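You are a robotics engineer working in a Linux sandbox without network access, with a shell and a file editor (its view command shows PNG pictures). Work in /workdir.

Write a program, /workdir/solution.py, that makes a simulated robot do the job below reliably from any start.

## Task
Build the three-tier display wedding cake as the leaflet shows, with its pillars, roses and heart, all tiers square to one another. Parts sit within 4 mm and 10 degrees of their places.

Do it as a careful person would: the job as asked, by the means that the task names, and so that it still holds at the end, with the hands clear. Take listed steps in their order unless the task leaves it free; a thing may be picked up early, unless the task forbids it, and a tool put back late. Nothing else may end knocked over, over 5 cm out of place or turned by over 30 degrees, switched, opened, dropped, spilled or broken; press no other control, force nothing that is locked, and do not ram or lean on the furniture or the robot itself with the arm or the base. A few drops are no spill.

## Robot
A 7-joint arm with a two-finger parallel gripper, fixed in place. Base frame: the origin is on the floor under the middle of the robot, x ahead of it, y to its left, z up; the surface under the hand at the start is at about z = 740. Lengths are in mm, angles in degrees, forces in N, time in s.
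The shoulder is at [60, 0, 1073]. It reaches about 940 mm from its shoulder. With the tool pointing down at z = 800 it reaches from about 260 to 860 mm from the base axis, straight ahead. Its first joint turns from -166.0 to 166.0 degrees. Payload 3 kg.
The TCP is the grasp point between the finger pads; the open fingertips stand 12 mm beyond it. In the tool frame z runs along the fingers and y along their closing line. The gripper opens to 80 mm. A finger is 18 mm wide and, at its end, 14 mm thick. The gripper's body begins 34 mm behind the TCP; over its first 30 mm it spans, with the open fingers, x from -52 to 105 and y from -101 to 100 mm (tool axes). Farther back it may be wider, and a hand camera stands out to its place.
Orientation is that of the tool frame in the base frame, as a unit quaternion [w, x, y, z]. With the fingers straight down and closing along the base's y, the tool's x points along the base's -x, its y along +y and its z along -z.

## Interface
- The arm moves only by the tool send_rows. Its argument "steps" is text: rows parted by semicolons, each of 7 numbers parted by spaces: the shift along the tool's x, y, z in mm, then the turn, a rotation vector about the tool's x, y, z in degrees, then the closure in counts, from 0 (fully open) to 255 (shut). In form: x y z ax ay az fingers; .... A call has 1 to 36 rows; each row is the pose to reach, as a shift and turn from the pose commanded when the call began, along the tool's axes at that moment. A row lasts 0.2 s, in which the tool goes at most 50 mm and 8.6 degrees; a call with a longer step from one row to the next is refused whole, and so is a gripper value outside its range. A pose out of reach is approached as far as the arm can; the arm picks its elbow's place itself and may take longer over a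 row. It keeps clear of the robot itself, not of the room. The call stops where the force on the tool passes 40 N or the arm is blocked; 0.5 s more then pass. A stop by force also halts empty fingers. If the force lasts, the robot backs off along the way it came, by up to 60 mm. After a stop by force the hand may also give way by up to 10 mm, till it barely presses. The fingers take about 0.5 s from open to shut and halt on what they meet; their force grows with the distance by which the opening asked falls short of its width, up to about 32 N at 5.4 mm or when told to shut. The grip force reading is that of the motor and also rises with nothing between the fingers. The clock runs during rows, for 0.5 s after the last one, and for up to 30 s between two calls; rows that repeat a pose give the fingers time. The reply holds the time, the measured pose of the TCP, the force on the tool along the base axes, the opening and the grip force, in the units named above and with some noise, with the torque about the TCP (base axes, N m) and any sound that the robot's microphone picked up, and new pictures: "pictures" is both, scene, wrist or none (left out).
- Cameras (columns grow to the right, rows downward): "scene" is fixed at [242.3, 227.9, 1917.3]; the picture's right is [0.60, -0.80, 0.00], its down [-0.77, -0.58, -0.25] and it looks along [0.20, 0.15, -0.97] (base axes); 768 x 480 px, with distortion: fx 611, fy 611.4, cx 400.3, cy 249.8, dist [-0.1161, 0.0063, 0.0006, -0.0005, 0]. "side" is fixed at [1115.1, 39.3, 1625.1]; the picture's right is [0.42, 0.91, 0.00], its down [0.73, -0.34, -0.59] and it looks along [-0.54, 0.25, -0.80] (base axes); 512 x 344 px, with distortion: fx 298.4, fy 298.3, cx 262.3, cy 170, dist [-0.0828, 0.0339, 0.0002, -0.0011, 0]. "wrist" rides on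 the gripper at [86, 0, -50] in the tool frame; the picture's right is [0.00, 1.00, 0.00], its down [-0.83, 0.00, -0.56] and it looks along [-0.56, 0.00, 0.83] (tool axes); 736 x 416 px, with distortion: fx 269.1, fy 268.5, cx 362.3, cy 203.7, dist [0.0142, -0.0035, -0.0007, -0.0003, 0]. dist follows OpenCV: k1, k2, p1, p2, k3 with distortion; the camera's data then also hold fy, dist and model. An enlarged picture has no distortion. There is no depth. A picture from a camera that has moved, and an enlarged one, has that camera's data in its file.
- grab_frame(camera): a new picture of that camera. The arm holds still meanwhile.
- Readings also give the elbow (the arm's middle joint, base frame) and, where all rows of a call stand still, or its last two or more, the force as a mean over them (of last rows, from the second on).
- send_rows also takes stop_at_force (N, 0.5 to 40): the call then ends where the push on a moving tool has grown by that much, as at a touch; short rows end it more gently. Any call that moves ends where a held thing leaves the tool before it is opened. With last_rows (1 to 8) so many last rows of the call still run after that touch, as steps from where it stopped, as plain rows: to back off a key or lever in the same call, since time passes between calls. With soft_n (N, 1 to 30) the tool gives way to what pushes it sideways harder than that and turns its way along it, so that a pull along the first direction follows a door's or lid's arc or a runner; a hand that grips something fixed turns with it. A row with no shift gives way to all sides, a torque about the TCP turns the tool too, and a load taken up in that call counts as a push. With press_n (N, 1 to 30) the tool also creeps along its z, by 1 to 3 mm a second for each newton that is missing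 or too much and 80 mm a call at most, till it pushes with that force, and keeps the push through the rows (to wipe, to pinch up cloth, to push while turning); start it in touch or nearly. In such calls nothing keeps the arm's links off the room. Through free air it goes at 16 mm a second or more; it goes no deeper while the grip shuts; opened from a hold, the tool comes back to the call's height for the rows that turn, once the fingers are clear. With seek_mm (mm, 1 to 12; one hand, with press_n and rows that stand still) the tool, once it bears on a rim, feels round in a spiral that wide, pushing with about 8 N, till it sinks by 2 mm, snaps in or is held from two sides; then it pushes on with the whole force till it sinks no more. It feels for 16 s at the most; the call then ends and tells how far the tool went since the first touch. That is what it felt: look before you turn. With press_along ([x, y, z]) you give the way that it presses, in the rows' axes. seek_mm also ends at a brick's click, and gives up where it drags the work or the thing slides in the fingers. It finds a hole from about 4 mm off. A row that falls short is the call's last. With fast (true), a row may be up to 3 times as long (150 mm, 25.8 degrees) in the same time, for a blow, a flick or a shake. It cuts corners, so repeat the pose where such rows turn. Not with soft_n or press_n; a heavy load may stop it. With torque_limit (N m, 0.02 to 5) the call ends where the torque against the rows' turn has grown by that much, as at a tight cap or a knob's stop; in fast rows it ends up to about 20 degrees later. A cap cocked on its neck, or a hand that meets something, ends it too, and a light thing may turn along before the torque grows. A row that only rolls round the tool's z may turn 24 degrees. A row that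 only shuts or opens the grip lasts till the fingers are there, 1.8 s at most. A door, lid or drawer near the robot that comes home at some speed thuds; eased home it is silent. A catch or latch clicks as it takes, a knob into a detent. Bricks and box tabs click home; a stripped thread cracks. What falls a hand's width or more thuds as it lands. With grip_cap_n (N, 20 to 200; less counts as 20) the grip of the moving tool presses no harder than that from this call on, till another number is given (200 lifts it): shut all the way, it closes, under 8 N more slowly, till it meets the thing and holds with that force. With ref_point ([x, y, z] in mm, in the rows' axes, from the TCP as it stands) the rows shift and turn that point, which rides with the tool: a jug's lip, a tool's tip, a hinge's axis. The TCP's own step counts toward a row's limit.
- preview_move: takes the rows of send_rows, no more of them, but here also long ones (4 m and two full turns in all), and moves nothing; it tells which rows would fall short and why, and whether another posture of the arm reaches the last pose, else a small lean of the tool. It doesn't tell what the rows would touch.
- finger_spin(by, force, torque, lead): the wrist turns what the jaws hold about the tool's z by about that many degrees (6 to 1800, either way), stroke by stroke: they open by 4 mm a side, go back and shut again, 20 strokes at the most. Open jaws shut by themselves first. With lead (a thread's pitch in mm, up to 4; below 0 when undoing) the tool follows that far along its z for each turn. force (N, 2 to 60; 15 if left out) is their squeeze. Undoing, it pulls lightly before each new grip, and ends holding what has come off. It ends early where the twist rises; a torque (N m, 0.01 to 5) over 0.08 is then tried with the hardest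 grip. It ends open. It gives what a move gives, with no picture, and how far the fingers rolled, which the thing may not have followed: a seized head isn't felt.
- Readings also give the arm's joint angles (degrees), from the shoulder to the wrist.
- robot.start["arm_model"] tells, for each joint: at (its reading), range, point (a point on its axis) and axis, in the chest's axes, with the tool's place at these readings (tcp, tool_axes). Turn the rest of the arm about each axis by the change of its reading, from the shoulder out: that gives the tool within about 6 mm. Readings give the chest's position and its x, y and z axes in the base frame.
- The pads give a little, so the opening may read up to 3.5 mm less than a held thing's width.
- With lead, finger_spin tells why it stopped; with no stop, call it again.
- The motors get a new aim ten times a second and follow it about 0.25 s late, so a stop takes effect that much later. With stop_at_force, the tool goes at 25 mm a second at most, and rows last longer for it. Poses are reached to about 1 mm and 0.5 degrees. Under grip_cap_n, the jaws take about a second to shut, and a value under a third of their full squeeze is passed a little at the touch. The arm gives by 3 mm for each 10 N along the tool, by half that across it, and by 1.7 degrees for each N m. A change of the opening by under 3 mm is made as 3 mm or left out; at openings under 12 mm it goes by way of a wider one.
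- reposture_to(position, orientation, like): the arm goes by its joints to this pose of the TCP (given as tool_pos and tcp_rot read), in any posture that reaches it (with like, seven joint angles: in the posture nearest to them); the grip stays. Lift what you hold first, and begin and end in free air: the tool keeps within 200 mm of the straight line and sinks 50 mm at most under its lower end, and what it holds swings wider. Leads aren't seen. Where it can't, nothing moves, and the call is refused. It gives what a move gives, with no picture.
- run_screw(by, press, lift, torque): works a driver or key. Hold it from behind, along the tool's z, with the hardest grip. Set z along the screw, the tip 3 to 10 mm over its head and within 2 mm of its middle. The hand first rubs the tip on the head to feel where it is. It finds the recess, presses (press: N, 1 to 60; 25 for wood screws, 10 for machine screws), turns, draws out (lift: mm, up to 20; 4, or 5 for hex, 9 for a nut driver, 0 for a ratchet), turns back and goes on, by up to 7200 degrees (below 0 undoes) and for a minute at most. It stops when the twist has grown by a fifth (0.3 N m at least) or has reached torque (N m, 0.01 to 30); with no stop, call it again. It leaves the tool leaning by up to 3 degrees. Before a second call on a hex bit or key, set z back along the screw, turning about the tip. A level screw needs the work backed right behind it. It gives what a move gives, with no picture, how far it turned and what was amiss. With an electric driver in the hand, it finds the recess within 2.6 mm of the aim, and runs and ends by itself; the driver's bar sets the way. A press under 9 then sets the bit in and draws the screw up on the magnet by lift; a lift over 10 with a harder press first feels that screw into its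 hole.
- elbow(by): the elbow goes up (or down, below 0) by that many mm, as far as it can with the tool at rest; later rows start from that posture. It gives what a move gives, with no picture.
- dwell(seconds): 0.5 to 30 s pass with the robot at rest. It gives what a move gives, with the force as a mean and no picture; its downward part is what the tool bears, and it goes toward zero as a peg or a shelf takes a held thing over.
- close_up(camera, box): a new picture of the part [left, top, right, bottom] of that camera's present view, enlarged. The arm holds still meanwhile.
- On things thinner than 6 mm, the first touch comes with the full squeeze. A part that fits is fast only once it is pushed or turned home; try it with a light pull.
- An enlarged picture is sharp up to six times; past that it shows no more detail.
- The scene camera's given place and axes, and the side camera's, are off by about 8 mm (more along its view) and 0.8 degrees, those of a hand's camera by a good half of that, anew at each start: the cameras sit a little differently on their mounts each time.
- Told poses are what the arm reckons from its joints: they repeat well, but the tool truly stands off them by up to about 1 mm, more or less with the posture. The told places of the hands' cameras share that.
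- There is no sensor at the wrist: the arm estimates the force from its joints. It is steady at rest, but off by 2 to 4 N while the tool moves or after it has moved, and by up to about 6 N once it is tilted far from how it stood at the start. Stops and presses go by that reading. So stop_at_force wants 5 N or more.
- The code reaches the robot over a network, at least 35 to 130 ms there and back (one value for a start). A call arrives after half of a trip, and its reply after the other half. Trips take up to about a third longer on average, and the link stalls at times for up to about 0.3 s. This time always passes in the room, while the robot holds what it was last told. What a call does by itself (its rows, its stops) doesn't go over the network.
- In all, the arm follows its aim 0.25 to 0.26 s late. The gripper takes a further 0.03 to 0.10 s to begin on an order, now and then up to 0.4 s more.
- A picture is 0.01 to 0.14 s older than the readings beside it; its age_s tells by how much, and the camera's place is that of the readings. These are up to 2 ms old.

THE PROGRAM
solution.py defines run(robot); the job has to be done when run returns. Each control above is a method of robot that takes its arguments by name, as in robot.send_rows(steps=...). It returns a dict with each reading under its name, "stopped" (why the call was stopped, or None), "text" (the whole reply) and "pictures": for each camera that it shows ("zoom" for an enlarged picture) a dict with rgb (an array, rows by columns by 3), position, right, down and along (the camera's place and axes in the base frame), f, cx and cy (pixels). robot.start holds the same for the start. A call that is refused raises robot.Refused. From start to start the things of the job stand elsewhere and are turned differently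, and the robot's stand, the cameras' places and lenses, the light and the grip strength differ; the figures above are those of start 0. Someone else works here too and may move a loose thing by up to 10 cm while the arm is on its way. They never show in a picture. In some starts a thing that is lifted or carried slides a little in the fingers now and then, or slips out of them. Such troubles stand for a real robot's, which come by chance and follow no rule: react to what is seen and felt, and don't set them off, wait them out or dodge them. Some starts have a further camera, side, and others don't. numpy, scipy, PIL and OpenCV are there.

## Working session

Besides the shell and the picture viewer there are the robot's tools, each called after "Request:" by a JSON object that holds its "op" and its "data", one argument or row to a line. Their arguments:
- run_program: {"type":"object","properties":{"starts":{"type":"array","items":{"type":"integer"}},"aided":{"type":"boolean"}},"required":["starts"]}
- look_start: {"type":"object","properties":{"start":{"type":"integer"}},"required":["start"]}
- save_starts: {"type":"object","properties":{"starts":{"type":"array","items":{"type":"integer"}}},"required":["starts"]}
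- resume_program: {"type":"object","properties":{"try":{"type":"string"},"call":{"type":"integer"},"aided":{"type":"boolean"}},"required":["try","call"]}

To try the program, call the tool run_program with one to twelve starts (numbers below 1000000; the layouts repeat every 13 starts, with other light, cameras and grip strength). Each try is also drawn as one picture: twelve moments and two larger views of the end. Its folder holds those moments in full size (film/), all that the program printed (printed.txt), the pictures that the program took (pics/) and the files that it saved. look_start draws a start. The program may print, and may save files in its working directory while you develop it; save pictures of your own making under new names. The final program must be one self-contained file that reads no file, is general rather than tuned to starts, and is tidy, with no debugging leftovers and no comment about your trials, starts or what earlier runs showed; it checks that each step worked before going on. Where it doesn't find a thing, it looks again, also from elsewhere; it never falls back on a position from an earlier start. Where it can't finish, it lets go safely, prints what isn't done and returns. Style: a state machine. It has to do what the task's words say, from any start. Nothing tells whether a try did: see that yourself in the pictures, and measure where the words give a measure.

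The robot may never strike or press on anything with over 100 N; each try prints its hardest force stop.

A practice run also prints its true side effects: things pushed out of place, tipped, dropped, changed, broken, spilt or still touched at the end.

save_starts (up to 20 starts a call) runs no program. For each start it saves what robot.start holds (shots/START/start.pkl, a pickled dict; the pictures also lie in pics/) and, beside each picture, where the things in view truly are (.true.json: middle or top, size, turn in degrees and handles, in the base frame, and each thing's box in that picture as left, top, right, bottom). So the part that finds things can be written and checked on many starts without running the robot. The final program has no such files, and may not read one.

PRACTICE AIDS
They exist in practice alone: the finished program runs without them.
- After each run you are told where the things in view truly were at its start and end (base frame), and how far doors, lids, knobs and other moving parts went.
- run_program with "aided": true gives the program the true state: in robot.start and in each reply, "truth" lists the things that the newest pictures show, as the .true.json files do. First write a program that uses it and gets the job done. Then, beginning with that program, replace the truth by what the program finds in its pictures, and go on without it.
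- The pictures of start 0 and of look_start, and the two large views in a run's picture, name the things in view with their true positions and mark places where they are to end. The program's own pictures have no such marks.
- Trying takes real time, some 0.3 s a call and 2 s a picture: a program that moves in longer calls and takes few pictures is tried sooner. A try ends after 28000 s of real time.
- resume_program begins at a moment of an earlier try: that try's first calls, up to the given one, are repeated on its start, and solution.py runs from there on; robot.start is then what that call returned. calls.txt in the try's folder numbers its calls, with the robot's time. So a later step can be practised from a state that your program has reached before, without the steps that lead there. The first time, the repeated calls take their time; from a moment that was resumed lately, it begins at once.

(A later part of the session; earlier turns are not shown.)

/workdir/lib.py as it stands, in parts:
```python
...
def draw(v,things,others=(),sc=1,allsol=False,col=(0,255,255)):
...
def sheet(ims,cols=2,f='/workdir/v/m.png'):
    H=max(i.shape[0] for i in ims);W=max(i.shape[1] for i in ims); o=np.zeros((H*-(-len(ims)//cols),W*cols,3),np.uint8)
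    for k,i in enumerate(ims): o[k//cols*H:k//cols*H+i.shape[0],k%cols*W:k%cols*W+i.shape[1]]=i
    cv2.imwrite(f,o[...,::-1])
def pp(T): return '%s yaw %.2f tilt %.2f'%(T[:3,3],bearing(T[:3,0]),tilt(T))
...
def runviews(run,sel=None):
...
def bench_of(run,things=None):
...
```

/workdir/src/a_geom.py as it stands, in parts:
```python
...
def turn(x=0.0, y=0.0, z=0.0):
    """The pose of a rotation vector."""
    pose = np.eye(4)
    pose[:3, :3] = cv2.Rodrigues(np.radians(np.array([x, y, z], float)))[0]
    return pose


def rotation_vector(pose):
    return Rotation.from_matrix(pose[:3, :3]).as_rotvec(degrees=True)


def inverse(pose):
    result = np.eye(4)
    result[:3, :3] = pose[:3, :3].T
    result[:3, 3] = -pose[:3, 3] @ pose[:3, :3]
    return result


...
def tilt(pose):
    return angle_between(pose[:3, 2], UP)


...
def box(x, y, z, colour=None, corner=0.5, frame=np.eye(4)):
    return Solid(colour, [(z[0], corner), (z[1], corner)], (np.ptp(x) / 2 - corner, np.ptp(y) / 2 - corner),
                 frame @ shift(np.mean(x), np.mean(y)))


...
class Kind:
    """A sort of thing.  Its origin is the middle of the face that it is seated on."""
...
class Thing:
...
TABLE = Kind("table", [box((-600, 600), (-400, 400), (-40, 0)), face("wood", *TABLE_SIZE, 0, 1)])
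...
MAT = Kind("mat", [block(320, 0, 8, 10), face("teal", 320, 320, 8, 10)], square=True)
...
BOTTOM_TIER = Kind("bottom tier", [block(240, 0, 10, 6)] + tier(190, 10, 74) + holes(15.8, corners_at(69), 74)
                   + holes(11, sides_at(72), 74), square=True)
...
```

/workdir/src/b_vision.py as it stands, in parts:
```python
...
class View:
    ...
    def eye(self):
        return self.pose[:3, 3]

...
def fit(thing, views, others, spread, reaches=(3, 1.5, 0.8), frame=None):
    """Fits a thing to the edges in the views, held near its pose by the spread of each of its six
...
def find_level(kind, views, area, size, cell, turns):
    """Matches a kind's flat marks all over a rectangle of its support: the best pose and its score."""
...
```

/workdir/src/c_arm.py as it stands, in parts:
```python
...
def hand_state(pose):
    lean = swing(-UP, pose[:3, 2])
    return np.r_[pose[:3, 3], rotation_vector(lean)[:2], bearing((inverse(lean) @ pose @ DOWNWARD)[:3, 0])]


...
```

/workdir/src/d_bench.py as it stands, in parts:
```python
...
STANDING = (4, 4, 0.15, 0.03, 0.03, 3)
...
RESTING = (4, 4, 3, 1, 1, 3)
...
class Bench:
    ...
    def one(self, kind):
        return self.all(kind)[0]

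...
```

View /workdir/v/m.png

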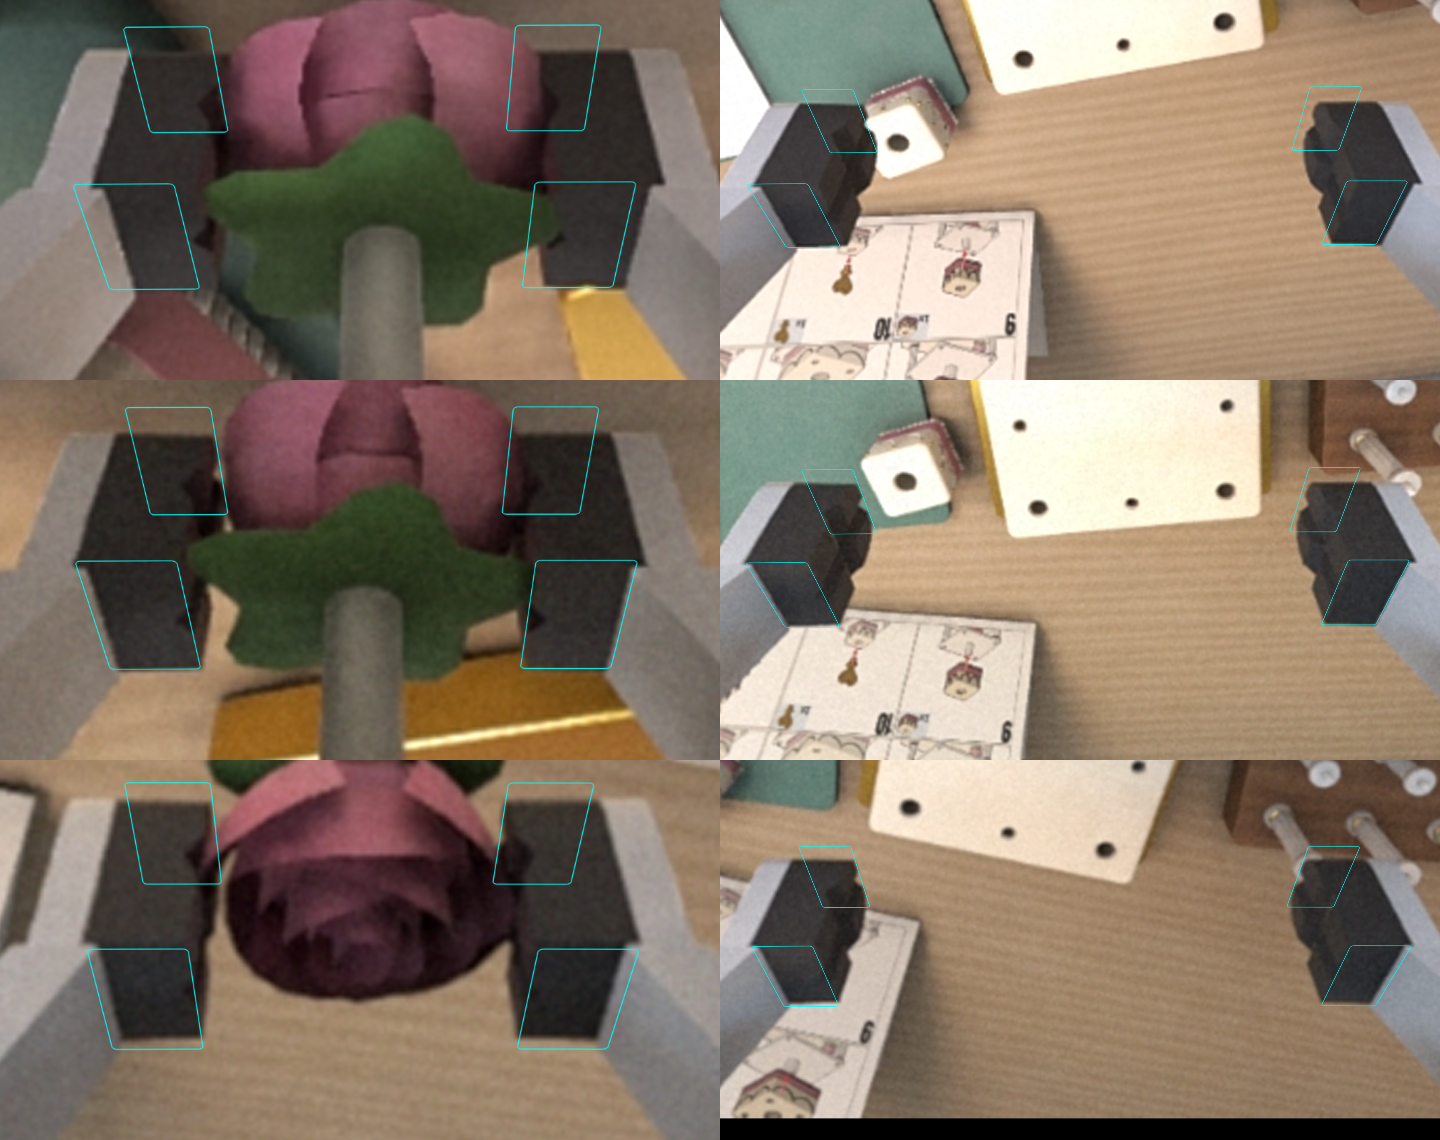

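```bash
cd /workdir && cat > t.py <<'EOF'
from lib import *
def pads(o,x,t0,t1,z0,z1):
    return Kind('pads',[box((-x,x),(o/2+t0,o/2+t1),(z0,z1),'dark',frame=s) for s in (turn(),turn(z=180))])
D=[]
for r in ['011_start%d'%s for s in (0,1,2,4,5,6,7,8,9,11,12)]+['012_start3']:
    V,L=runviews(r,[0,1,2,8,9,10])
    for v in V: v.hand=None
    D.append(V)
def rel(v): 
    import copy; w=copy.copy(v); w.pose=inverse(v.e['tool'])@v.pose; return w
D=[[rel(v) for v in V] for V in D]
def ev(d):
    K=pads(80,*d); R=[fit(Thing(K,np.eye(4)),V[:3],[],(2,2,2,.01,.01,.01),(3,1.5,.8)) for V in D]
    return np.array([r[0][:3,3] for r in R]),np.array([r[1] for r in R])
for d in [(8.8,0,8.3,-6,9.5),(8.8,1,8.3,-6,9.5),(8.8,1,8.6,-6,9.3),(8.8,0,8.3,-6.3,9),(8.5,.5,8.3,-6.3,9.5)]:
    P,S=ev(d); print(d,P.mean(0),P.std(0),S.mean())
print(P)
EOF
python3 t.py
```

```text
(8.8, 0, 8.3, -6, 9.5) [ 0.2  -0.16  0.1 ] [0.19 0.34 0.32] 0.5606617647058824
(8.8, 1, 8.3, -6, 9.5) [-0.04 -0.15  0.1 ] [0.32 0.37 0.34] 0.4808501683501684
(8.8, 1, 8.6, -6, 9.3) [-0.33 -0.16  0.37] [0.31 0.36 0.35] 0.5067340067340068
(8.8, 0, 8.3, -6.3, 9) [ 0.25 -0.16  0.39] [0.19 0.35 0.32] 0.5735903814262022
(8.5, 0.5, 8.3, -6.3, 9.5) [-0.67 -0.14  0.56] [0.27 0.37 0.39] 0.5418771043771045
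[[-0.44 -0.33  0.13]
 [-0.84  0.46  0.94]
 [-0.27 -0.06  0.95]
 [-0.68  0.2   0.21]
 [-0.71  0.26  0.66]
 [-0.78 -0.93  0.08]
 [-0.54 -0.57  0.95]
 [-1.02 -0.14  1.26]
 [-0.42 -0.44  0.45]
 [-0.35 -0.13  0.03]
 [-1.26  0.07  0.32]
 [-0.75 -0.09  0.78]]
```

```bash
cd /workdir && cat > t.py <<'EOF'
from lib import *
for r in ('011_start1','013_start1'):
    V,L=runviews(r,[3,4,5,6,7]); print(L['cal'][0],L['cal'][1][:3,3],L['cal'][2][:3,3],rotation_vector(L['cal'][2]))
    V2,_=runviews(r,[8]); c=[t for t in V2[0].things if t.kind is BOTTOM_TIER][0]; print(pp(c.pose))
    for v in V:
        P,s=fit(c,[v],[],(6,6,10,2,2,2),(6,4,2,1)); print(v.index,'%.2f'%s,(P-c.pose)[:3,3],tilt(P).round(2),hand_state(v.e['tool']).round())
V,L=runviews('013_start1',[0,1,2,8,9,10]); b=bench_of('013_start1')
P,s=find_level(MAT,V,b.one(TABLE).pose,(1200,720),2.5,np.arange(-45,45,3)); print(pp(P),s)
for sp in (STANDING,RESTING): print([ (pp(x[0]),x[1]) for x in [fit(Thing(MAT,P),V,b.things[:5],sp,(6,3,1.5))]])
sheet([draw(v,[Thing(MAT,P)]) for v in (V[0],V[3])],2)
EOF
python3 t.py
```

```text
[ 0.24  1.08 -0.25] [ 86.12   0.15 -50.19] [ 2.86  2.74 -3.36] [-0.34  0.17  0.29]
[491.24 314.19 739.95] yaw -46.25 tilt 0.01
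3 0.77 [ 0.25 -0.46 -0.08] 0.47 [520. 325. 956. -16.  26.  32.]
4 0.85 [-0.28 -0.15 -0.14] 0.2 [487. 312. 960.  13.   8. -58.]
5 0.95 [ 0.09  0.26 -0.12] 0.02 [406. 253. 957.   8. -13.  32.]
6 0.56 [ 0.12 -0.46  0.2 ] 0.28 [493. 310. 942. -15.  -0.  92.]
7 0.84 [ 0.34 -0.18  0.38] 0.14 [ 540.  311.  963.   -0.   -0. -178.]
[ 0.1   1.06 -0.37] [ 86.12   0.01 -50.24] [ 4.61  3.14 -3.7 ] [-0.29 -0.22  0.44]
[491.47 314.19 740.42] yaw -46.42 tilt 0.01
3 0.79 [ 0.33 -0.89 -0.1 ] 0.82 [520. 324. 956. -16.  25.  32.]
4 0.83 [-0.49 -0.44 -0.3 ] 0.49 [487. 312. 960.  12.   8. -58.]
5 0.95 [-0.35  0.37  0.09] 0.16 [407. 254. 957.   8. -13.  32.]
6 0.58 [ 0.26 -0.49  0.29] 0.36 [492. 309. 942. -15.  -0.  92.]
7 0.77 [ 0.55 -0.05  0.61] 0.29 [ 540.  311.  962.   -0.   -0. -178.]
[700.23  75.59 740.4 ] yaw -42.23 tilt 0.01 0.5196999311447144
[('[698.56  75.97 740.59] yaw -42.06 tilt 0.02', 0.37866666666666665)]
[('[695.78  77.54 743.12] yaw -42.96 tilt 1.99', 0.5824468085106383)]
```

```bash
cd /workdir; ls; wc -l src/*; cat mk.sh; cat src/a_geom.py
```

```text
cal.pkl
cal0.py
cal1.py
dev
dg.sh
dims.py
ed.py
lib.py
m2.py
m3.py
meas.py
mk.sh
mont.py
pics
rosedata.py
runs
shots
sm.py
solution.py
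src
start0
summ.py
t.py
v
world.py
  363 src/a_geom.py
  291 src/b_vision.py
  175 src/c_arm.py
  380 src/d_bench.py
  185 src/e_plan.py
  253 src/f_job.py
 1647 total
#!/bin/sh
cd /workdir; cat src/*.py > solution.py; for f in "$@"; do cat dev/$f.py >> solution.py; done; python3 -c "import solution"
"""Builds the three-tier display cake of the leaflet.

Every part has a small solid model.  The models are fitted to the edges in the hand
camera's pictures, and the same models keep the hand clear of everything on the table.
A state machine takes the parts through locate, grasp, carry, set down and verify.
Lengths are in mm and angles in degrees; poses are 4 x 4 matrices in the base frame.
"""
from collections import Counter
from dataclasses import dataclass, field
from enum import Enum, auto
from functools import cached_property, lru_cache
from itertools import product

import cv2
import numpy as np
from scipy.optimize import least_squares
from scipy.spatial.transform import Rotation


# ---------------------------------------------------------------------------- geometry

def shift(x=0.0, y=0.0, z=0.0):
    pose = np.eye(4)
    pose[:3, 3] = x, y, z
    return pose


def turn(x=0.0, y=0.0, z=0.0):
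    """The pose of a rotation vector."""
    pose = np.eye(4)
    pose[:3, :3] = cv2.Rodrigues(np.radians(np.array([x, y, z], float)))[0]
    return pose


def rotation_vector(pose):
    return Rotation.from_matrix(pose[:3, :3]).as_rotvec(degrees=True)


def inverse(pose):
    result = np.eye(4)
    result[:3, :3] = pose[:3, :3].T
    result[:3, 3] = -pose[:3, 3] @ pose[:3, :3]
    return result


def transform(pose, points):
    return np.asarray(points) @ pose[:3, :3].T + pose[:3, 3]


def placed(pose, position):
    """The pose's orientation at another position."""
    result = pose.copy()
    result[:3, 3] = position
    return result


def length(vectors):
    return np.linalg.norm(vectors, axis=-1)


def unit(vectors):
    return vectors / np.maximum(length(vectors), 1e-9)[..., None]


def angle_between(a, b):
    return np.degrees(np.arccos(np.clip(unit(np.asarray(a)) @ unit(np.asarray(b)), -1, 1)))


def bearing(vector):
    return np.degrees(np.arctan2(vector[1], vector[0]))


def tilt(pose):
    return angle_between(pose[:3, 2], UP)


def swing(a, b):
    """The shortest rotation that takes direction a to direction b."""
    axis = np.cross(a, b)
    return turn(*(unit(axis) if length(axis) > 1e-9 else np.array([1.0, 0, 0])) * angle_between(a, b))


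def along_loop(corners, spacing):
    """Evenly spaced points of a closed polygon, and its direction at each."""
    sides = np.roll(corners, -1, 0) - corners
    ends = np.cumsum(length(sides))
    count = max(int(ends[-1] / spacing), 8)
    run = (np.arange(count) + 0.5) * ends[-1] / count
    side = np.searchsorted(ends, run)
    way = unit(sides[side])
    return corners[side] + sides[side] - way * (ends[side] - run)[:, None], way


def bunches(points):
    """The points in bunches of near neighbours, all of one size."""
    if len(points) <= BUNCH:
        return np.resize(points, (1, BUNCH, 3))
    order = points[:, np.ptp(points, axis=0).argmax()].argsort()
    return np.vstack([bunches(points[half]) for half in np.array_split(order, 2)])


BUNCH = 26
UP = np.array([0.0, 0.0, 1.0])
DOWNWARD = np.diag([-1.0, 1.0, -1.0, 1.0])


# ------------------------------------------------------------------------------ models

class Solid:
    """A convex piece: a rectangle (or a point) with a rim whose width changes along z.

    The profile lists (z, rim).  With one entry the piece is a flat mark, such as the mouth
    of a hole.  The colour names how its outline stands out; None means it is not fitted.
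    """

    def __init__(self, colour, profile, half=(0, 0), frame=np.eye(4)):
        self.colour, self.half, self.frame, self.back = colour, np.array(half, float), frame, inverse(frame)
        self.z, self.rim = np.array(profile, float).T
        self.flat = len(self.z) == 1
        angles = np.radians(np.arange(4.5, 360, 9))
        ways = np.stack([np.cos(angles), np.sin(angles)], 1)
        self.rings = [transform(frame, np.c_[np.sign(ways) * half + ways * rim * 1.002, np.full(len(ways), z)])
                      for z, rim in profile]
        self.corners = np.vstack(self.rings)
        self.middle = self.corners.mean(0)
        self.radius = length(self.corners - self.middle).max()

    def distance(self, points):
        x, y, z = transform(self.back, points).T
        x, y = abs(x) - self.half[0], abs(y) - self.half[1]
        side = np.hypot(np.maximum(x, 0), np.maximum(y, 0)) + np.minimum(np.maximum(x, y), 0)
        side -= np.interp(z, self.z, self.rim)
        end = np.maximum(self.z[0] - z, z - self.z[-1])
        return np.hypot(np.maximum(side, 0), np.maximum(end, 0)) + np.minimum(np.maximum(side, end), 0)

    def skin(self, spacing):
        """Points all over the surface."""
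        size = 2 * (self.half + self.rim.max())
        steps = [np.linspace(-s / 2, s / 2, int(s / spacing) + 2) for s in size]
        heights = np.linspace(self.z[0], self.z[-1], int(np.ptp(self.z) / spacing) + 2)
        points = transform(self.frame, np.stack(np.meshgrid(*steps, heights[[0, -1]]), -1).reshape(-1, 3))
        rings = np.array(self.rings)
        walls = [along_loop(np.apply_along_axis(lambda c: np.interp(z, self.z, c), 0, rings), spacing)[0]
                 for z in heights]
        return np.vstack([points[self.distance(points) < 0.5]] + walls)


def disc(colour, diameter, low, high, frame=np.eye(4)):
    return Solid(colour, [(low, diameter / 2), (high, diameter / 2)], frame=frame)


def box(x, y, z, colour=None, corner=0.5, frame=np.eye(4)):
    return Solid(colour, [(z[0], corner), (z[1], corner)], (np.ptp(x) / 2 - corner, np.ptp(y) / 2 - corner),
                 frame @ shift(np.mean(x), np.mean(y)))


def block(side, low, high, corner, colour=None):
    return box((-side / 2, side / 2), (-side / 2, side / 2), (low, high), colour, corner)


def face(colour, width, depth, z, corner, frame=np.eye(4)):
    return Solid(colour, [(z, corner)], (width / 2 - corner, depth / 2 - corner), frame)


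def holes(diameter, places, z):
    return [Solid("dark", [(z, diameter / 2)], frame=shift(x, y)) for x, y in places]


def peg(colour, diameter, depth):
    return Solid(colour, [(-depth, diameter / 2 - 1.5), (1.5 - depth, diameter / 2), (0, diameter / 2)])


def corners_at(offset):
    return [(offset, offset), (-offset, offset), (-offset, -offset), (offset, -offset)]


def sides_at(offset):
    return [(0, offset), (-offset, 0), (offset, 0), (0, -offset)]


@dataclass(eq=False)
class Grip:
    """Where a part is pinched.  The roll is that of the closing line from the part's y, the
    slant that of the fingers from the part's axis (above 0 the camera's side is up), and the rise
    how much higher they may hold.  A grip by the ends closes along the axis, and only shifts a part."""
    point: tuple
    width: float
    rolls: tuple = tuple(range(0, 360, 15))
    most_slant: float = 180
    best_slant: float = 0
    most_rise: float = 11
    by_ends: bool = False


@dataclass(eq=False)
class Kind:
    """A sort of thing.  Its origin is the middle of the face that it is seated on."""
    name: str
    solids: list
    grips: list = field(default_factory=list)
    depth: float = 0          # how far it goes into, or onto, its seat
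    square: bool = False      # whether its turn about z matters
    rests: tuple = (0,)       # the tilts at which it lies on a level surface
    colours: tuple = ()       # what it is picked out by, if it is small

    def __post_init__(self):
        self.body = [solid for solid in self.solids if not solid.flat]
        self.corners = np.vstack([solid.corners for solid in self.solids])
        self.middle = (self.corners.min(0) + self.corners.max(0)) / 2
        self.radius = length(self.corners - self.middle).max()

    @cached_property
    def skin(self):
        return bunches(np.vstack([solid.skin(8) for solid in self.body]))


@dataclass(eq=False)
class Thing:
    kind: Kind
    pose: np.ndarray
    seat: object = None       # the seat that it stands in, if any

    @property
    def middle(self):
        return transform(self.pose, self.kind.middle)

    @property
    def corners(self):
        return transform(self.pose, self.kind.corners)

    @property
    def built_in(self):
        return self.seat is not None and self.seat.on_cake

    def distance(self, points):
        local = transform(inverse(self.pose), points)
        return np.min([solid.distance(local) for solid in self.kind.body], 0)


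@dataclass(eq=False)
class Seat:
    """A place for a part on another thing: on the cake, or else in the rack."""
    kind: Kind
    holder: Thing
    point: tuple

    @property
    def pose(self):
        return self.holder.pose @ shift(*self.point)

    @property
    def on_cake(self):
        return self.holder.kind is not RACK


def pillar(name, foot, depth, width, shaft, height, pin):
    solids = [peg("white", foot, depth), disc("white", width, 0, 5), disc(None, shaft + 2, 5, 7),
              Solid("white", [(7, shaft / 2), (height - 7, shaft / 2 - 0.5)]),
              disc(None, shaft + 1, height - 7, height - 5),
              disc("white", width, height - 5, height),
              Solid("white", [(height, pin / 2), (height + 6.5, pin / 2), (height + 9, 1.5)])]
    return Kind(name, solids, [Grip((0, 0, height - 2.5), width)], depth, rests=(90,), colours=("white",))


def plate(name, side, thickness, offset, bore, boss, height):
    top = thickness + height
    solids = [block(side, 0, thickness, 6), face("white", side - 0.4, side - 0.4, thickness, 6.5),
              Solid("white", [(thickness, boss / 2), (top - 2.5, boss / 2), (top, boss / 2 - 2.5)])]
    return Kind(name, solids + holes(bore, corners_at(offset), thickness),
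                [Grip((0, 0, thickness + 15), boss, most_slant=30, most_rise=6)], 9, True)


def tier(side, low, high):
    return [Solid(None, [(low, 7), (high - 3.5, 7), (high, 3.5)], (side / 2 - 7,) * 2),
            block(side + 5, low, low + 15, 7), face("white", side - 1.2, side - 1.2, high - 1.5, 7)]


ACROSS = turn(x=90)
QUARTERS = (0, 90, 180, 270)
TABLE_SIZE = 1200, 800

TABLE = Kind("table", [box((-600, 600), (-400, 400), (-40, 0)), face("wood", *TABLE_SIZE, 0, 1)])
WALLS = Kind("walls", [box((-700, -600), (-1200, 500), (-100, 1000)), box((-700, 1200), (400, 500), (-100, 1000)),
                       box((-700, 1200), (150, 400), (350, 1000))])
LEAFLET = Kind("leaflet", [box((-210, 210), (0, 297), (-8, 0), frame=turn(x=60)),
                           face("white", 420, 297, 0, 1, turn(x=60) @ shift(y=148.5))])
MAT = Kind("mat", [block(320, 0, 8, 10), face("teal", 320, 320, 8, 10)], square=True)
RACK = Kind("rack", [block(256, 0, 32, 6, "brown"), face("brown", 256, 256, 32, 6)], square=True)
BOTTOM_TIER = Kind("bottom tier", [block(240, 0, 10, 6)] + tier(190, 10, 74) + holes(15.8, corners_at(69), 74)
                   + holes(11, sides_at(72), 74), square=True)
MIDDLE_TIER = Kind("middle tier", tier(120, 0, 50) + holes(34.2, [(0, 0)], 50) + holes(13.5, corners_at(40), 50),
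                   [Grip((x, y, 44), 45, rolls, most_slant=0, most_rise=0) for (x, y), rolls in
                    zip(sides_at(38), [(0, 180), (90, 270), (90, 270), (0, 180)])], 25, True)
TOP_TIER = Kind("top tier", tier(56, 0, 42) + holes(19.9, [(0, 0)], 42), [Grip((0, 0, 33), 56, QUARTERS, most_slant=30, most_rise=6)], 23, True)
LARGE_PLATE = plate("large plate", 160, 6, 69, 8.4, 30, 25)
SMALL_PLATE = plate("small plate", 100, 5, 40, 7.5, 16, 22.5)
LONG_PILLAR = pillar("long pillar", 12, 25, 21, 16, 62, 7)
SHORT_PILLAR = pillar("short pillar", 10, 20, 19, 14, 48, 6)
SMALL_ROSE = Kind("small rose", [peg("white", 7, 20), disc("green", 26, 0, 3),
                                 Solid("pink", [(3, 10), (8, 15), (14, 16.5), (19, 14), (22, 8)])],
                  [Grip((0, 0, 15), 33, best_slant=-20), Grip((0, 0, 18.5), 33, most_slant=65, best_slant=-20),
                   Grip((0, 0, 1), 42, (0, 180), by_ends=True)], 20, rests=(90, 180), colours=("pink", "green"))
LARGE_ROSE = Kind("large rose", [peg("white", 30, 16), disc("green", 38, 0, 3),
                                 Solid("red", [(3, 14), (11, 21), (19, 23), (26, 19), (30, 11)])],
                  [Grip((0, 0, 19), 46, best_slant=-15), Grip((0, 0, 7), 46, (0, 180), by_ends=True)],
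                  16, rests=(90, 180), colours=("red", "green"))
HEART = Kind("heart", [peg("gold", 16, 14), disc("gold", 25.6, 0, 4.5),
                       disc("gold", 25.6, -4, 4, shift(11.8, 0, 35.4) @ ACROSS),
                       disc("gold", 25.6, -4, 4, shift(-11.8, 0, 35.4) @ ACROSS),
                       box((-14, 14), (-14, 14), (-4, 4), "gold", frame=shift(z=25.4) @ ACROSS @ turn(z=45))],
             [Grip((0, 0, 37), 8, (0, 180)), Grip((0, 0, 35.4), 49, (90, 270))], 14, True, (101,), ("gold",))

# The leaflet's steps: the part, what it goes on, and where.
STEPS = [(SMALL_ROSE, BOTTOM_TIER, [(x, y, 74) for x, y in sides_at(72)]),
         (LONG_PILLAR, BOTTOM_TIER, [(x, y, 74) for x, y in corners_at(69)]),
         (LARGE_PLATE, BOTTOM_TIER, [(0, 0, 74 + 62)]),
         (MIDDLE_TIER, LARGE_PLATE, [(0, 0, 6)]),
         (LARGE_ROSE, MIDDLE_TIER, [(0, 0, 50)]),
         (SHORT_PILLAR, MIDDLE_TIER, [(x, y, 50) for x, y in corners_at(40)]),
         (SMALL_PLATE, MIDDLE_TIER, [(0, 0, 50 + 48)]),
         (TOP_TIER, SMALL_PLATE, [(0, 0, 5)]),
         (HEART, TOP_TIER, [(0, 0, 42)])]
RACK_HOLES = ([(kind, (x, y, 32)) for kind, y in ((LONG_PILLAR, 96), (SHORT_PILLAR, 32), (SMALL_ROSE, -96))
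               for x in (-96, -32, 32, 96)] + [(LARGE_ROSE, (-45, -32, 32)), (HEART, (45, -32, 32))])


@lru_cache(maxsize=None)
def fingers(opening):
    """The two fingers, in the tool frame."""
    near = opening / 2
    return Kind("fingers", [box((-width, width), (near, near + thickness), z, frame=side)
                            for side in (turn(), turn(z=180))
                            for width, thickness, z in ((9, 14, (0, 12)), (10, 20, (-14, 0)), (10.5, 28, (-34, -14)))])


PALM = Kind("palm", [box((-20, 20), (-101, 101), (-50, -34), corner=8), disc(None, 160, -145, -120),
                     box((-31, 31), (-101, 101), (-110, -50), corner=15), box((-52, -28), (-18, 18), (-78, -38)),
                     box((80, 106), (-14, 14), (-75, -43)), box((30, 85), (-12, 12), (-95, -60))])


def hand_skin(opening):
    return np.vstack([PALM.skin, fingers(round(opening)).skin])


def clearances(poses, skin, things, most):
    """For each pose, how far a skin (given in its frame) stays from the things, up to most."""
    poses = np.asarray(poses)
    rotations, places = poses[:, :3, :3].transpose(0, 2, 1), poses[:, None, :3, 3]
    middles = skin.mean(1)
    radii, cloud = length(skin - middles[:, None]).max(1), middles @ rotations + places
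    low, high = cloud.min(1) - radii.max(), cloud.max(1) + radii.max()
    result = np.full(len(poses), float(most))
    for thing in things:
        for solid in thing.kind.body:
            corners = transform(thing.pose, solid.corners)
            close = np.flatnonzero(((high > corners.min(0) - most) & (low < corners.max(0) + most)).all(1) & (result > -5))
            if len(close):
                back = inverse(thing.pose)
                gaps = solid.distance(transform(back, cloud[close].reshape(-1, 3))).reshape(len(close), -1)
                pose, bunch = np.nonzero(gaps - radii < result[close, None])
                points = transform(back, skin[bunch] @ rotations[close[pose]] + places[close[pose]])
                np.minimum.at(result, close[pose], solid.distance(points.reshape(-1, 3)).reshape(-1, BUNCH).min(1))
    return result
```

```bash
cd /workdir; cat src/b_vision.py
```

```text
# ------------------------------------------------------------------------------ vision

# How each colour stands out from its surroundings in (brightness, redness, blueness).
CONTRAST = {"dark": (-1, 0, 0), "white": (0.6, 0, 1.5), "pink": (0, 1, 1.5), "red": (0, 1, 0.5),
            "green": (0, -2, -0.5), "gold": (0, 0, -1.5), "teal": (0, -2, 0), "brown": (-1, 1.5, 0),
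            "wood": (0, 0.5, -1.5)}
# Each colour's (redness, blueness), less that of the table.
TINT = {"wood": (0, 0), "brown": (0.16, -0.08), "teal": (-0.36, 0.14), "white": (-0.12, 0.16), "pink": (0.35, 0.3),
        "red": (0.95, 0.4), "green": (-0.32, -0.24), "gold": (0.12, -0.55)}
# How far petals and leaves stray from their model.
ROUGHNESS = {"pink": 1.0, "red": 1.3, "green": 2.0}


def likeness(tints, colour):
    """From -1 to 1: how much nearer the tints are to this colour than to any other."""
    gaps = {name: length(tints - np.float32(tint)) for name, tint in TINT.items()}
    own = gaps.pop(colour)
    return np.clip((np.min(list(gaps.values()), 0) - own) / 0.1, -1, 1)


def hidden_from(eye, points, things, skip=None):
    """Which points have one of the things between them and the eye."""
    ways, reach = unit(eye - points), length(eye - points)
    blocked = np.zeros(len(points), bool)
    for thing in filter(None, things):
        start, way = transform(inverse(thing.pose), points), ways @ thing.pose[:3, :3]
        for solid in thing.kind.body:
            run = np.clip(((solid.middle - start) * way).sum(1), 0, reach)
            near = np.flatnonzero(~blocked & (length(start + way * run[:, None] - solid.middle) < solid.radius))
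            if solid is not skip and len(near):
                run = np.maximum(run[near] - solid.radius, 1.5)
                for _ in range(12):
                    gap = solid.distance(start[near] + way[near] * run[:, None])
                    blocked[near] |= gap < 0
                    run = np.minimum(run + np.maximum(gap, 1.5), reach[near])
    return blocked


class View:
    """A picture with its camera's pose, and the things that may hide others in it."""

    def __init__(self, picture, hand=None):
        self.told = shift(*picture["position"])
        axes = np.array([picture["right"], picture["down"], picture["along"]]).T
        self.told[:3, :3] = Rotation.from_matrix(axes).as_matrix()
        self.pose, self.hand = self.told, hand
        self.focal = np.array([picture["f"], picture.get("fy", picture["f"])])
        self.centre = np.array([picture["cx"], picture["cy"]])
        self.lens = picture.get("dist")
        self.rgb = np.asarray(picture["rgb"])
        self.size = np.array(self.rgb.shape[1::-1])
        smooth = cv2.GaussianBlur(self.rgb.astype(np.float32), (0, 0), 0.7) + 12
        self.features = np.dstack([smooth.mean(2), np.log(smooth[..., 0] / smooth[..., 1]),
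                                   np.log(smooth[..., 2] / smooth[..., 1])])

    @property
    def eye(self):
        return self.pose[:3, 3]

    def project(self, points, pose=None):
        local = transform(inverse(self.pose if pose is None else pose), points)
        ray = np.clip(local[..., :2] / np.maximum(local[..., 2:], 1), -1.6, 1.6)
        if self.lens is not None:
            k1, k2, p1, p2 = self.lens[:4]
            square = (ray ** 2).sum(-1, keepdims=True)
            ray = ray * (1 + k1 * square + k2 * square ** 2 + 2 * (ray @ [p2, p1])[..., None]) + square * [p2, p1]
        return ray * self.focal + self.centre

    def pixels_per_mm(self, points):
        return self.focal[0] / np.maximum((points - self.eye) @ self.pose[:3, 2], 1)

    def shows(self, pixels, margin=2):
        return ((pixels > margin) & (pixels < self.size - 1 - margin)).all(-1)

    def sample(self, pixels, image=None):
        image = self.features if image is None else image
        return cv2.remap(image, pixels.astype(np.float32), None, cv2.INTER_LINEAR, borderMode=cv2.BORDER_REPLICATE)

    def heights(self, things):
        """For each pixel, the top of the highest thing or finger that it shows."""
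        image = np.zeros(self.rgb.shape[:2], np.float32)
        pieces = [transform(thing.pose, solid.corners) for thing in filter(None, [*things, self.hand])
                  if thing.kind not in (TABLE, WALLS) for solid in thing.kind.body]
        for corners in sorted(pieces, key=lambda corners: corners[:, 2].max()):
            hull = cv2.convexHull(np.int32(np.round(self.project(corners))))
            cv2.fillConvexPoly(image, hull, corners[:, 2].max())
        return cv2.dilate(image, np.ones((5, 5)))

    def flatten(self, grid, things=()):
        """The features at the points of a grid, and where no finger or higher thing is in the way."""
        pixels = self.project(grid)
        return self.sample(pixels), self.shows(pixels) & (self.sample(pixels, self.heights(things)) < grid[..., 2])

    def outline(self, thing, others):
        """The thing's visible edge points, a row each: place and direction in its own frame,
        contrast and roughness."""
        eye = transform(inverse(thing.pose), self.eye)
        rows = [np.zeros((0, 10))]
        for solid in thing.kind.solids:
            if solid.colour is None or solid.flat and transform(solid.back, eye)[2] < solid.z[0]:
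                continue
            loop = solid.corners
            if not solid.flat:
                pixels = self.project(transform(thing.pose, loop)).astype(np.float32)
                loop = loop[cv2.convexHull(pixels, clockwise=True, returnPoints=False)[:, 0]]
            points, ways = along_loop(loop, max(1.2, np.ptp(loop, axis=0).max() / 30))
            keep = ~hidden_from(self.eye, transform(thing.pose, points), [thing], solid)
            for other in thing.kind.body:
                if other is not solid and not solid.flat:
                    keep &= other.distance(points) > 0.3
            look = np.tile([*CONTRAST[solid.colour], ROUGHNESS.get(solid.colour, 0)], (len(points), 1))
            rows.append(np.hstack([points, ways, look])[keep])
        rows = np.vstack(rows)
        points = transform(thing.pose, rows[:, :3])
        return rows[self.shows(self.project(points)) & ~hidden_from(self.eye, points, [*others, self.hand])]

    def find_edges(self, pose, outline, reach):
        """Looks across the outline for the likeliest edges.  Gives their pixels, their normals,
        their merits from 0 to 1 and the picture's scale at each."""
        points, contrasts = transform(pose, outline[:, :3]), outline[:, None, 6:9]
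        pixels, scale = self.project(points), self.pixels_per_mm(points)
        along = unit(self.project(transform(pose, outline[:, :3] + 0.1 * outline[:, 3:6])) - pixels)
        normals = along[:, ::-1] * [-1, 1]
        step = np.maximum(np.maximum(reach, 2 * outline[:, 9]) * scale / 12, 0.35)
        offsets = np.arange(-14, 15)
        lines = pixels[:, None] + normals[:, None] * (step[:, None] * offsets)[..., None]
        sideways = (along * np.maximum(0.4 * scale, 1)[:, None])[:, None]
        profile = np.mean([self.sample(lines + k * sideways) for k in (-1, -0.5, 0, 0.5, 1)], 0)
        change = (profile[:, :-2] - profile[:, 2:]) * np.maximum(1.2 / step, 1)[:, None, None]
        change[..., 0] /= profile[..., 0].mean(1, keepdims=True)
        change[outline[:, 9] > 0, :, 0] *= 0.2
        strength = np.maximum((change * contrasts).sum(2), 0) + 0.5 * length(change)
        before, here, after = strength[:, :-2], strength[:, 1:-1], strength[:, 2:]
        merit = np.where((here >= before) & (here > after), here / (here + 0.2), 0)
        best = np.argmax(merit * np.exp(-0.5 * (offsets[2:-2] / 8) ** 2), 1)
        before, here, after, merit = (a[np.arange(len(best)), best] for a in (before, here, after, merit))
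        between = np.clip(0.5 * (after - before) / np.maximum(2 * here - before - after, 1e-9), -1, 1)
        return pixels + normals * ((offsets[2:-2][best] + between) * step)[:, None], normals, merit, scale


def nudged(pose, change, frame):
    """The pose shifted by change[:3] and turned by change[3:], both in the frame."""
    return frame @ shift(*change[:3]) @ turn(*change[3:6]) @ inverse(frame) @ pose


def fit(thing, views, others, spread, reaches=(3, 1.5, 0.8), frame=None):
    """Fits a thing to the edges in the views, held near its pose by the spread of each of its six
    freedoms (in the frame, or else about its middle); a seventh lets rough outlines swell or shrink.
    Gives the pose and the share of its outline that lies on edges, NaN if too little of it shows."""
    change, spread = np.zeros(7), np.r_[spread, 1.0]
    frame = shift(*thing.middle) if frame is None else frame
    for reach in reaches:
        trial = Thing(thing.kind, nudged(thing.pose, change, frame))
        outlines = [(view, view.outline(trial, others)) for view in views]
        seen = [(view, outline, *view.find_edges(trial.pose, outline, reach))
                for view, outline in outlines if len(outline) > 5]
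        if sum(len(s[1]) for s in seen) < 20:
            return thing.pose, np.nan

        def misses(change):
            pose = nudged(thing.pose, change, frame)
            return np.concatenate([((view.project(transform(pose, outline[:, :3])) - found) * normals).sum(1) / scale
                                   + change[6] * (outline[:, 9] > 0)
                                   for view, outline, found, normals, _, scale in seen])

        merit = np.concatenate([s[4] for s in seen])
        grain = np.concatenate([np.maximum(np.maximum(reach / 5, s[1][:, 9]), 0.5 / s[5]) for s in seen])
        miss = base = misses(change)
        slopes, start = np.stack([(misses(change + 0.01 * step) - base) / 0.01 for step in np.eye(7)], 1), change
        for widen in (4, 2, 1, 1, 1, 1):
            weight = merit / ((widen * grain) ** 2 + miss ** 2) * min(1, 60 * len(seen) / len(miss))
            change = start + np.linalg.solve(slopes.T * weight @ slopes + np.diag(spread ** -2),
                                             -slopes.T * weight @ base - start / spread ** 2)
            miss = base + slopes @ (change - start)
    return nudged(thing.pose, change, frame), float(np.mean((merit > 0.2) & (abs(miss) < 2.5 * grain)))


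def level_grid(area, size, cell):
    """Points that cover a level rectangle about the pose area."""
    x, y = np.meshgrid(*(np.arange(-side / 2, side / 2, cell) for side in size))
    return transform(area, np.stack([x, y, np.zeros_like(x)], -1)).astype(np.float32)


def find_level(kind, views, area, size, cell, turns):
    """Matches a kind's flat marks all over a rectangle of its support: the best pose and its score."""
    marks = [solid for solid in kind.solids if solid.flat]
    height = marks[0].corners[:, 2].min()
    grid = level_grid(area @ shift(z=height), size, cell)
    slopes, count = np.zeros((2, *grid.shape[:2]), np.float32), np.zeros(grid.shape[:2], np.float32)
    for view in views:
        image, counts = view.flatten(grid)
        image[..., 0] = np.log(image[..., 0])
        image = cv2.GaussianBlur(image @ np.float32(CONTRAST[marks[0].colour]), (0, 0), 1.2)
        slope = np.array(np.gradient(image)[::-1])
        slopes += counts * slope / (np.hypot(*slope) + 0.02)
        count += counts
    slopes /= count + 0.5
    points, normals = [], []
    for mark in marks:
        point, way = along_loop(mark.corners, cell)
        level = point[:, 2] < height + 2
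        points.append(point[level])
        normals.append(np.cross(UP, way[level]) * (-1 if mark.colour == "dark" else 1))
    points, normals = np.vstack(points), np.vstack(normals)
    reach = int(length(points[:, :2]).max() / cell) + 1
    best = -np.inf, None
    for yaw in turns:
        columns, rows = np.round(transform(turn(z=yaw), points)[:, :2] / cell).astype(int).T + reach
        score = 0
        for slope, part in zip(slopes, transform(turn(z=yaw), normals).T):
            kernel = np.zeros((2 * reach + 1,) * 2, np.float32)
            np.add.at(kernel, (rows, columns), part / len(points))
            score = score + cv2.filter2D(slope, -1, kernel, borderType=cv2.BORDER_CONSTANT)
        if score.max() > best[0]:
            place = grid[np.unravel_index(score.argmax(), score.shape)]
            best = float(score.max()), placed(area @ turn(z=yaw), place - height * UP)
    return best[::-1]


def match(kind, views, others, table_tint, poses, offsets):
    """Scores a part's colours and outline in each of the poses (all with the same middle),
    shifted by each of the offsets.  A perfect match in all views scores about 1."""
    middle = transform(poses[0], kind.middle)
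    solids = [solid for solid in kind.body if solid.colour]
    colours = sorted({solid.colour for solid in solids})
    cell = kind.radius / 24
    slack = int(1.3 * length(offsets).max() / cell) + 2
    scores, area = np.zeros((len(poses), len(offsets))), 0
    for view in views:
        plane = placed(view.pose, middle)
        back, depth = inverse(view.pose), (middle - view.eye) @ view.pose[:3, 2]

        def cells(points):
            local = transform(back, points)
            return (local[..., :2] * depth / local[..., 2:] - transform(back, middle)[:2]) / cell

        grid = level_grid(plane, [(64 + 2 * slack) * cell] * 2, cell)
        pixels = view.project(grid)
        blur = max(0.4 * cell * view.pixels_per_mm(middle), 0.3)
        image = view.sample(pixels, cv2.GaussianBlur(view.features, (0, 0), blur))
        image[..., 0] = np.log(image[..., 0])
        edges = length(np.hypot(*np.gradient(image, axis=(0, 1))))
        edges = cv2.GaussianBlur(edges / (edges + 0.04), (0, 0), 0.7)
        layers = np.dstack([likeness(image[..., 1:] - table_tint, colour) for colour in colours]
                           + [2 * (edges - edges.mean())])
        higher = [thing for thing in others if thing.corners[:, 2].max() > middle[2]]
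        lifted = (grid + 12 * unit(view.eye - grid)).reshape(-1, 3)
        layers[hidden_from(view.eye, lifted, [*higher, view.hand]).reshape(grid.shape[:2]) | ~view.shows(pixels)] = 0
        columns, rows = np.clip(np.round(cells(middle + offsets)).astype(int) + slack, 0, 2 * slack).T
        for index, pose in enumerate(poses):
            labels, rise = np.zeros((64, 64), np.uint8), transform(inverse(pose), view.eye)[2]
            for solid in sorted(solids, key=lambda solid: -abs(solid.middle[2] - rise)):
                hull = cv2.convexHull(np.int32(16 * (cells(transform(pose, solid.corners)) + 32)))
                cv2.fillConvexPoly(labels, hull, 1 + colours.index(solid.colour), shift=4)
            rim = (labels > 0) & (cv2.erode(labels, np.ones((2, 2))) == 0)
            template = np.dstack([labels == 1 + k for k in range(len(colours))] + [rim]).astype(np.float32)
            scores[index] += cv2.matchTemplate(layers.astype(np.float32), template, cv2.TM_CCORR)[rows, columns]
            area += np.count_nonzero(labels) / len(poses)
    return scores / area


def lattice(reach, step):
    """Points of a cubic grid within a ball."""
    line = np.arange(-(reach // step), reach // step + 1) * step
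    points = np.stack(np.meshgrid(line, line, line), -1).reshape(-1, 3)
    return points[length(points) <= reach]


def find_loose(kind, views, others, table_tint, near):
    """The pose of a small part that lies any way round near a point, its match and its share of edges."""
    rank = np.arange(160) + 0.5
    poses = [turn(z=137.508 * k) @ turn(y=np.degrees(np.arccos(1 - k / 80))) @ turn(z=roll)
             for k in rank for roll in (range(0, 180, 36) if kind.square else [0])]
    offsets = lattice(kind.radius, kind.radius / 12)
    tweaks = [turn(*way) for way in lattice(12, 6 if kind.square else 4.5) if kind.square or way[2] == 0]
    centred = shift(*-kind.middle)
    scores = match(kind, views, others, table_tint, [shift(*near) @ pose @ centred for pose in poses], offsets)
    results = []
    for index in np.argsort(-scores.max(1)):
        if all(angle_between(poses[index][:3, 2], other[0][:3, 2]) > 35 for other in results):
            middle, fine = near + offsets[scores[index].argmax()], lattice(kind.radius / 6, kind.radius / 24)
            trials = [shift(*middle) @ poses[index] @ tweak @ centred for tweak in tweaks]
            score = match(kind, views, others, table_tint, trials, fine)
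            trial, offset = np.unravel_index(score.argmax(), score.shape)
            pose, share = fit(Thing(kind, shift(*fine[offset]) @ trials[trial]), views, others, (2, 2, 2, 6, 6, 6))
            results.append((pose, score.max(), np.nan_to_num(share)))
            if len(results) == 3:
                break
    return max(results, key=lambda result: result[1] + result[2])
```

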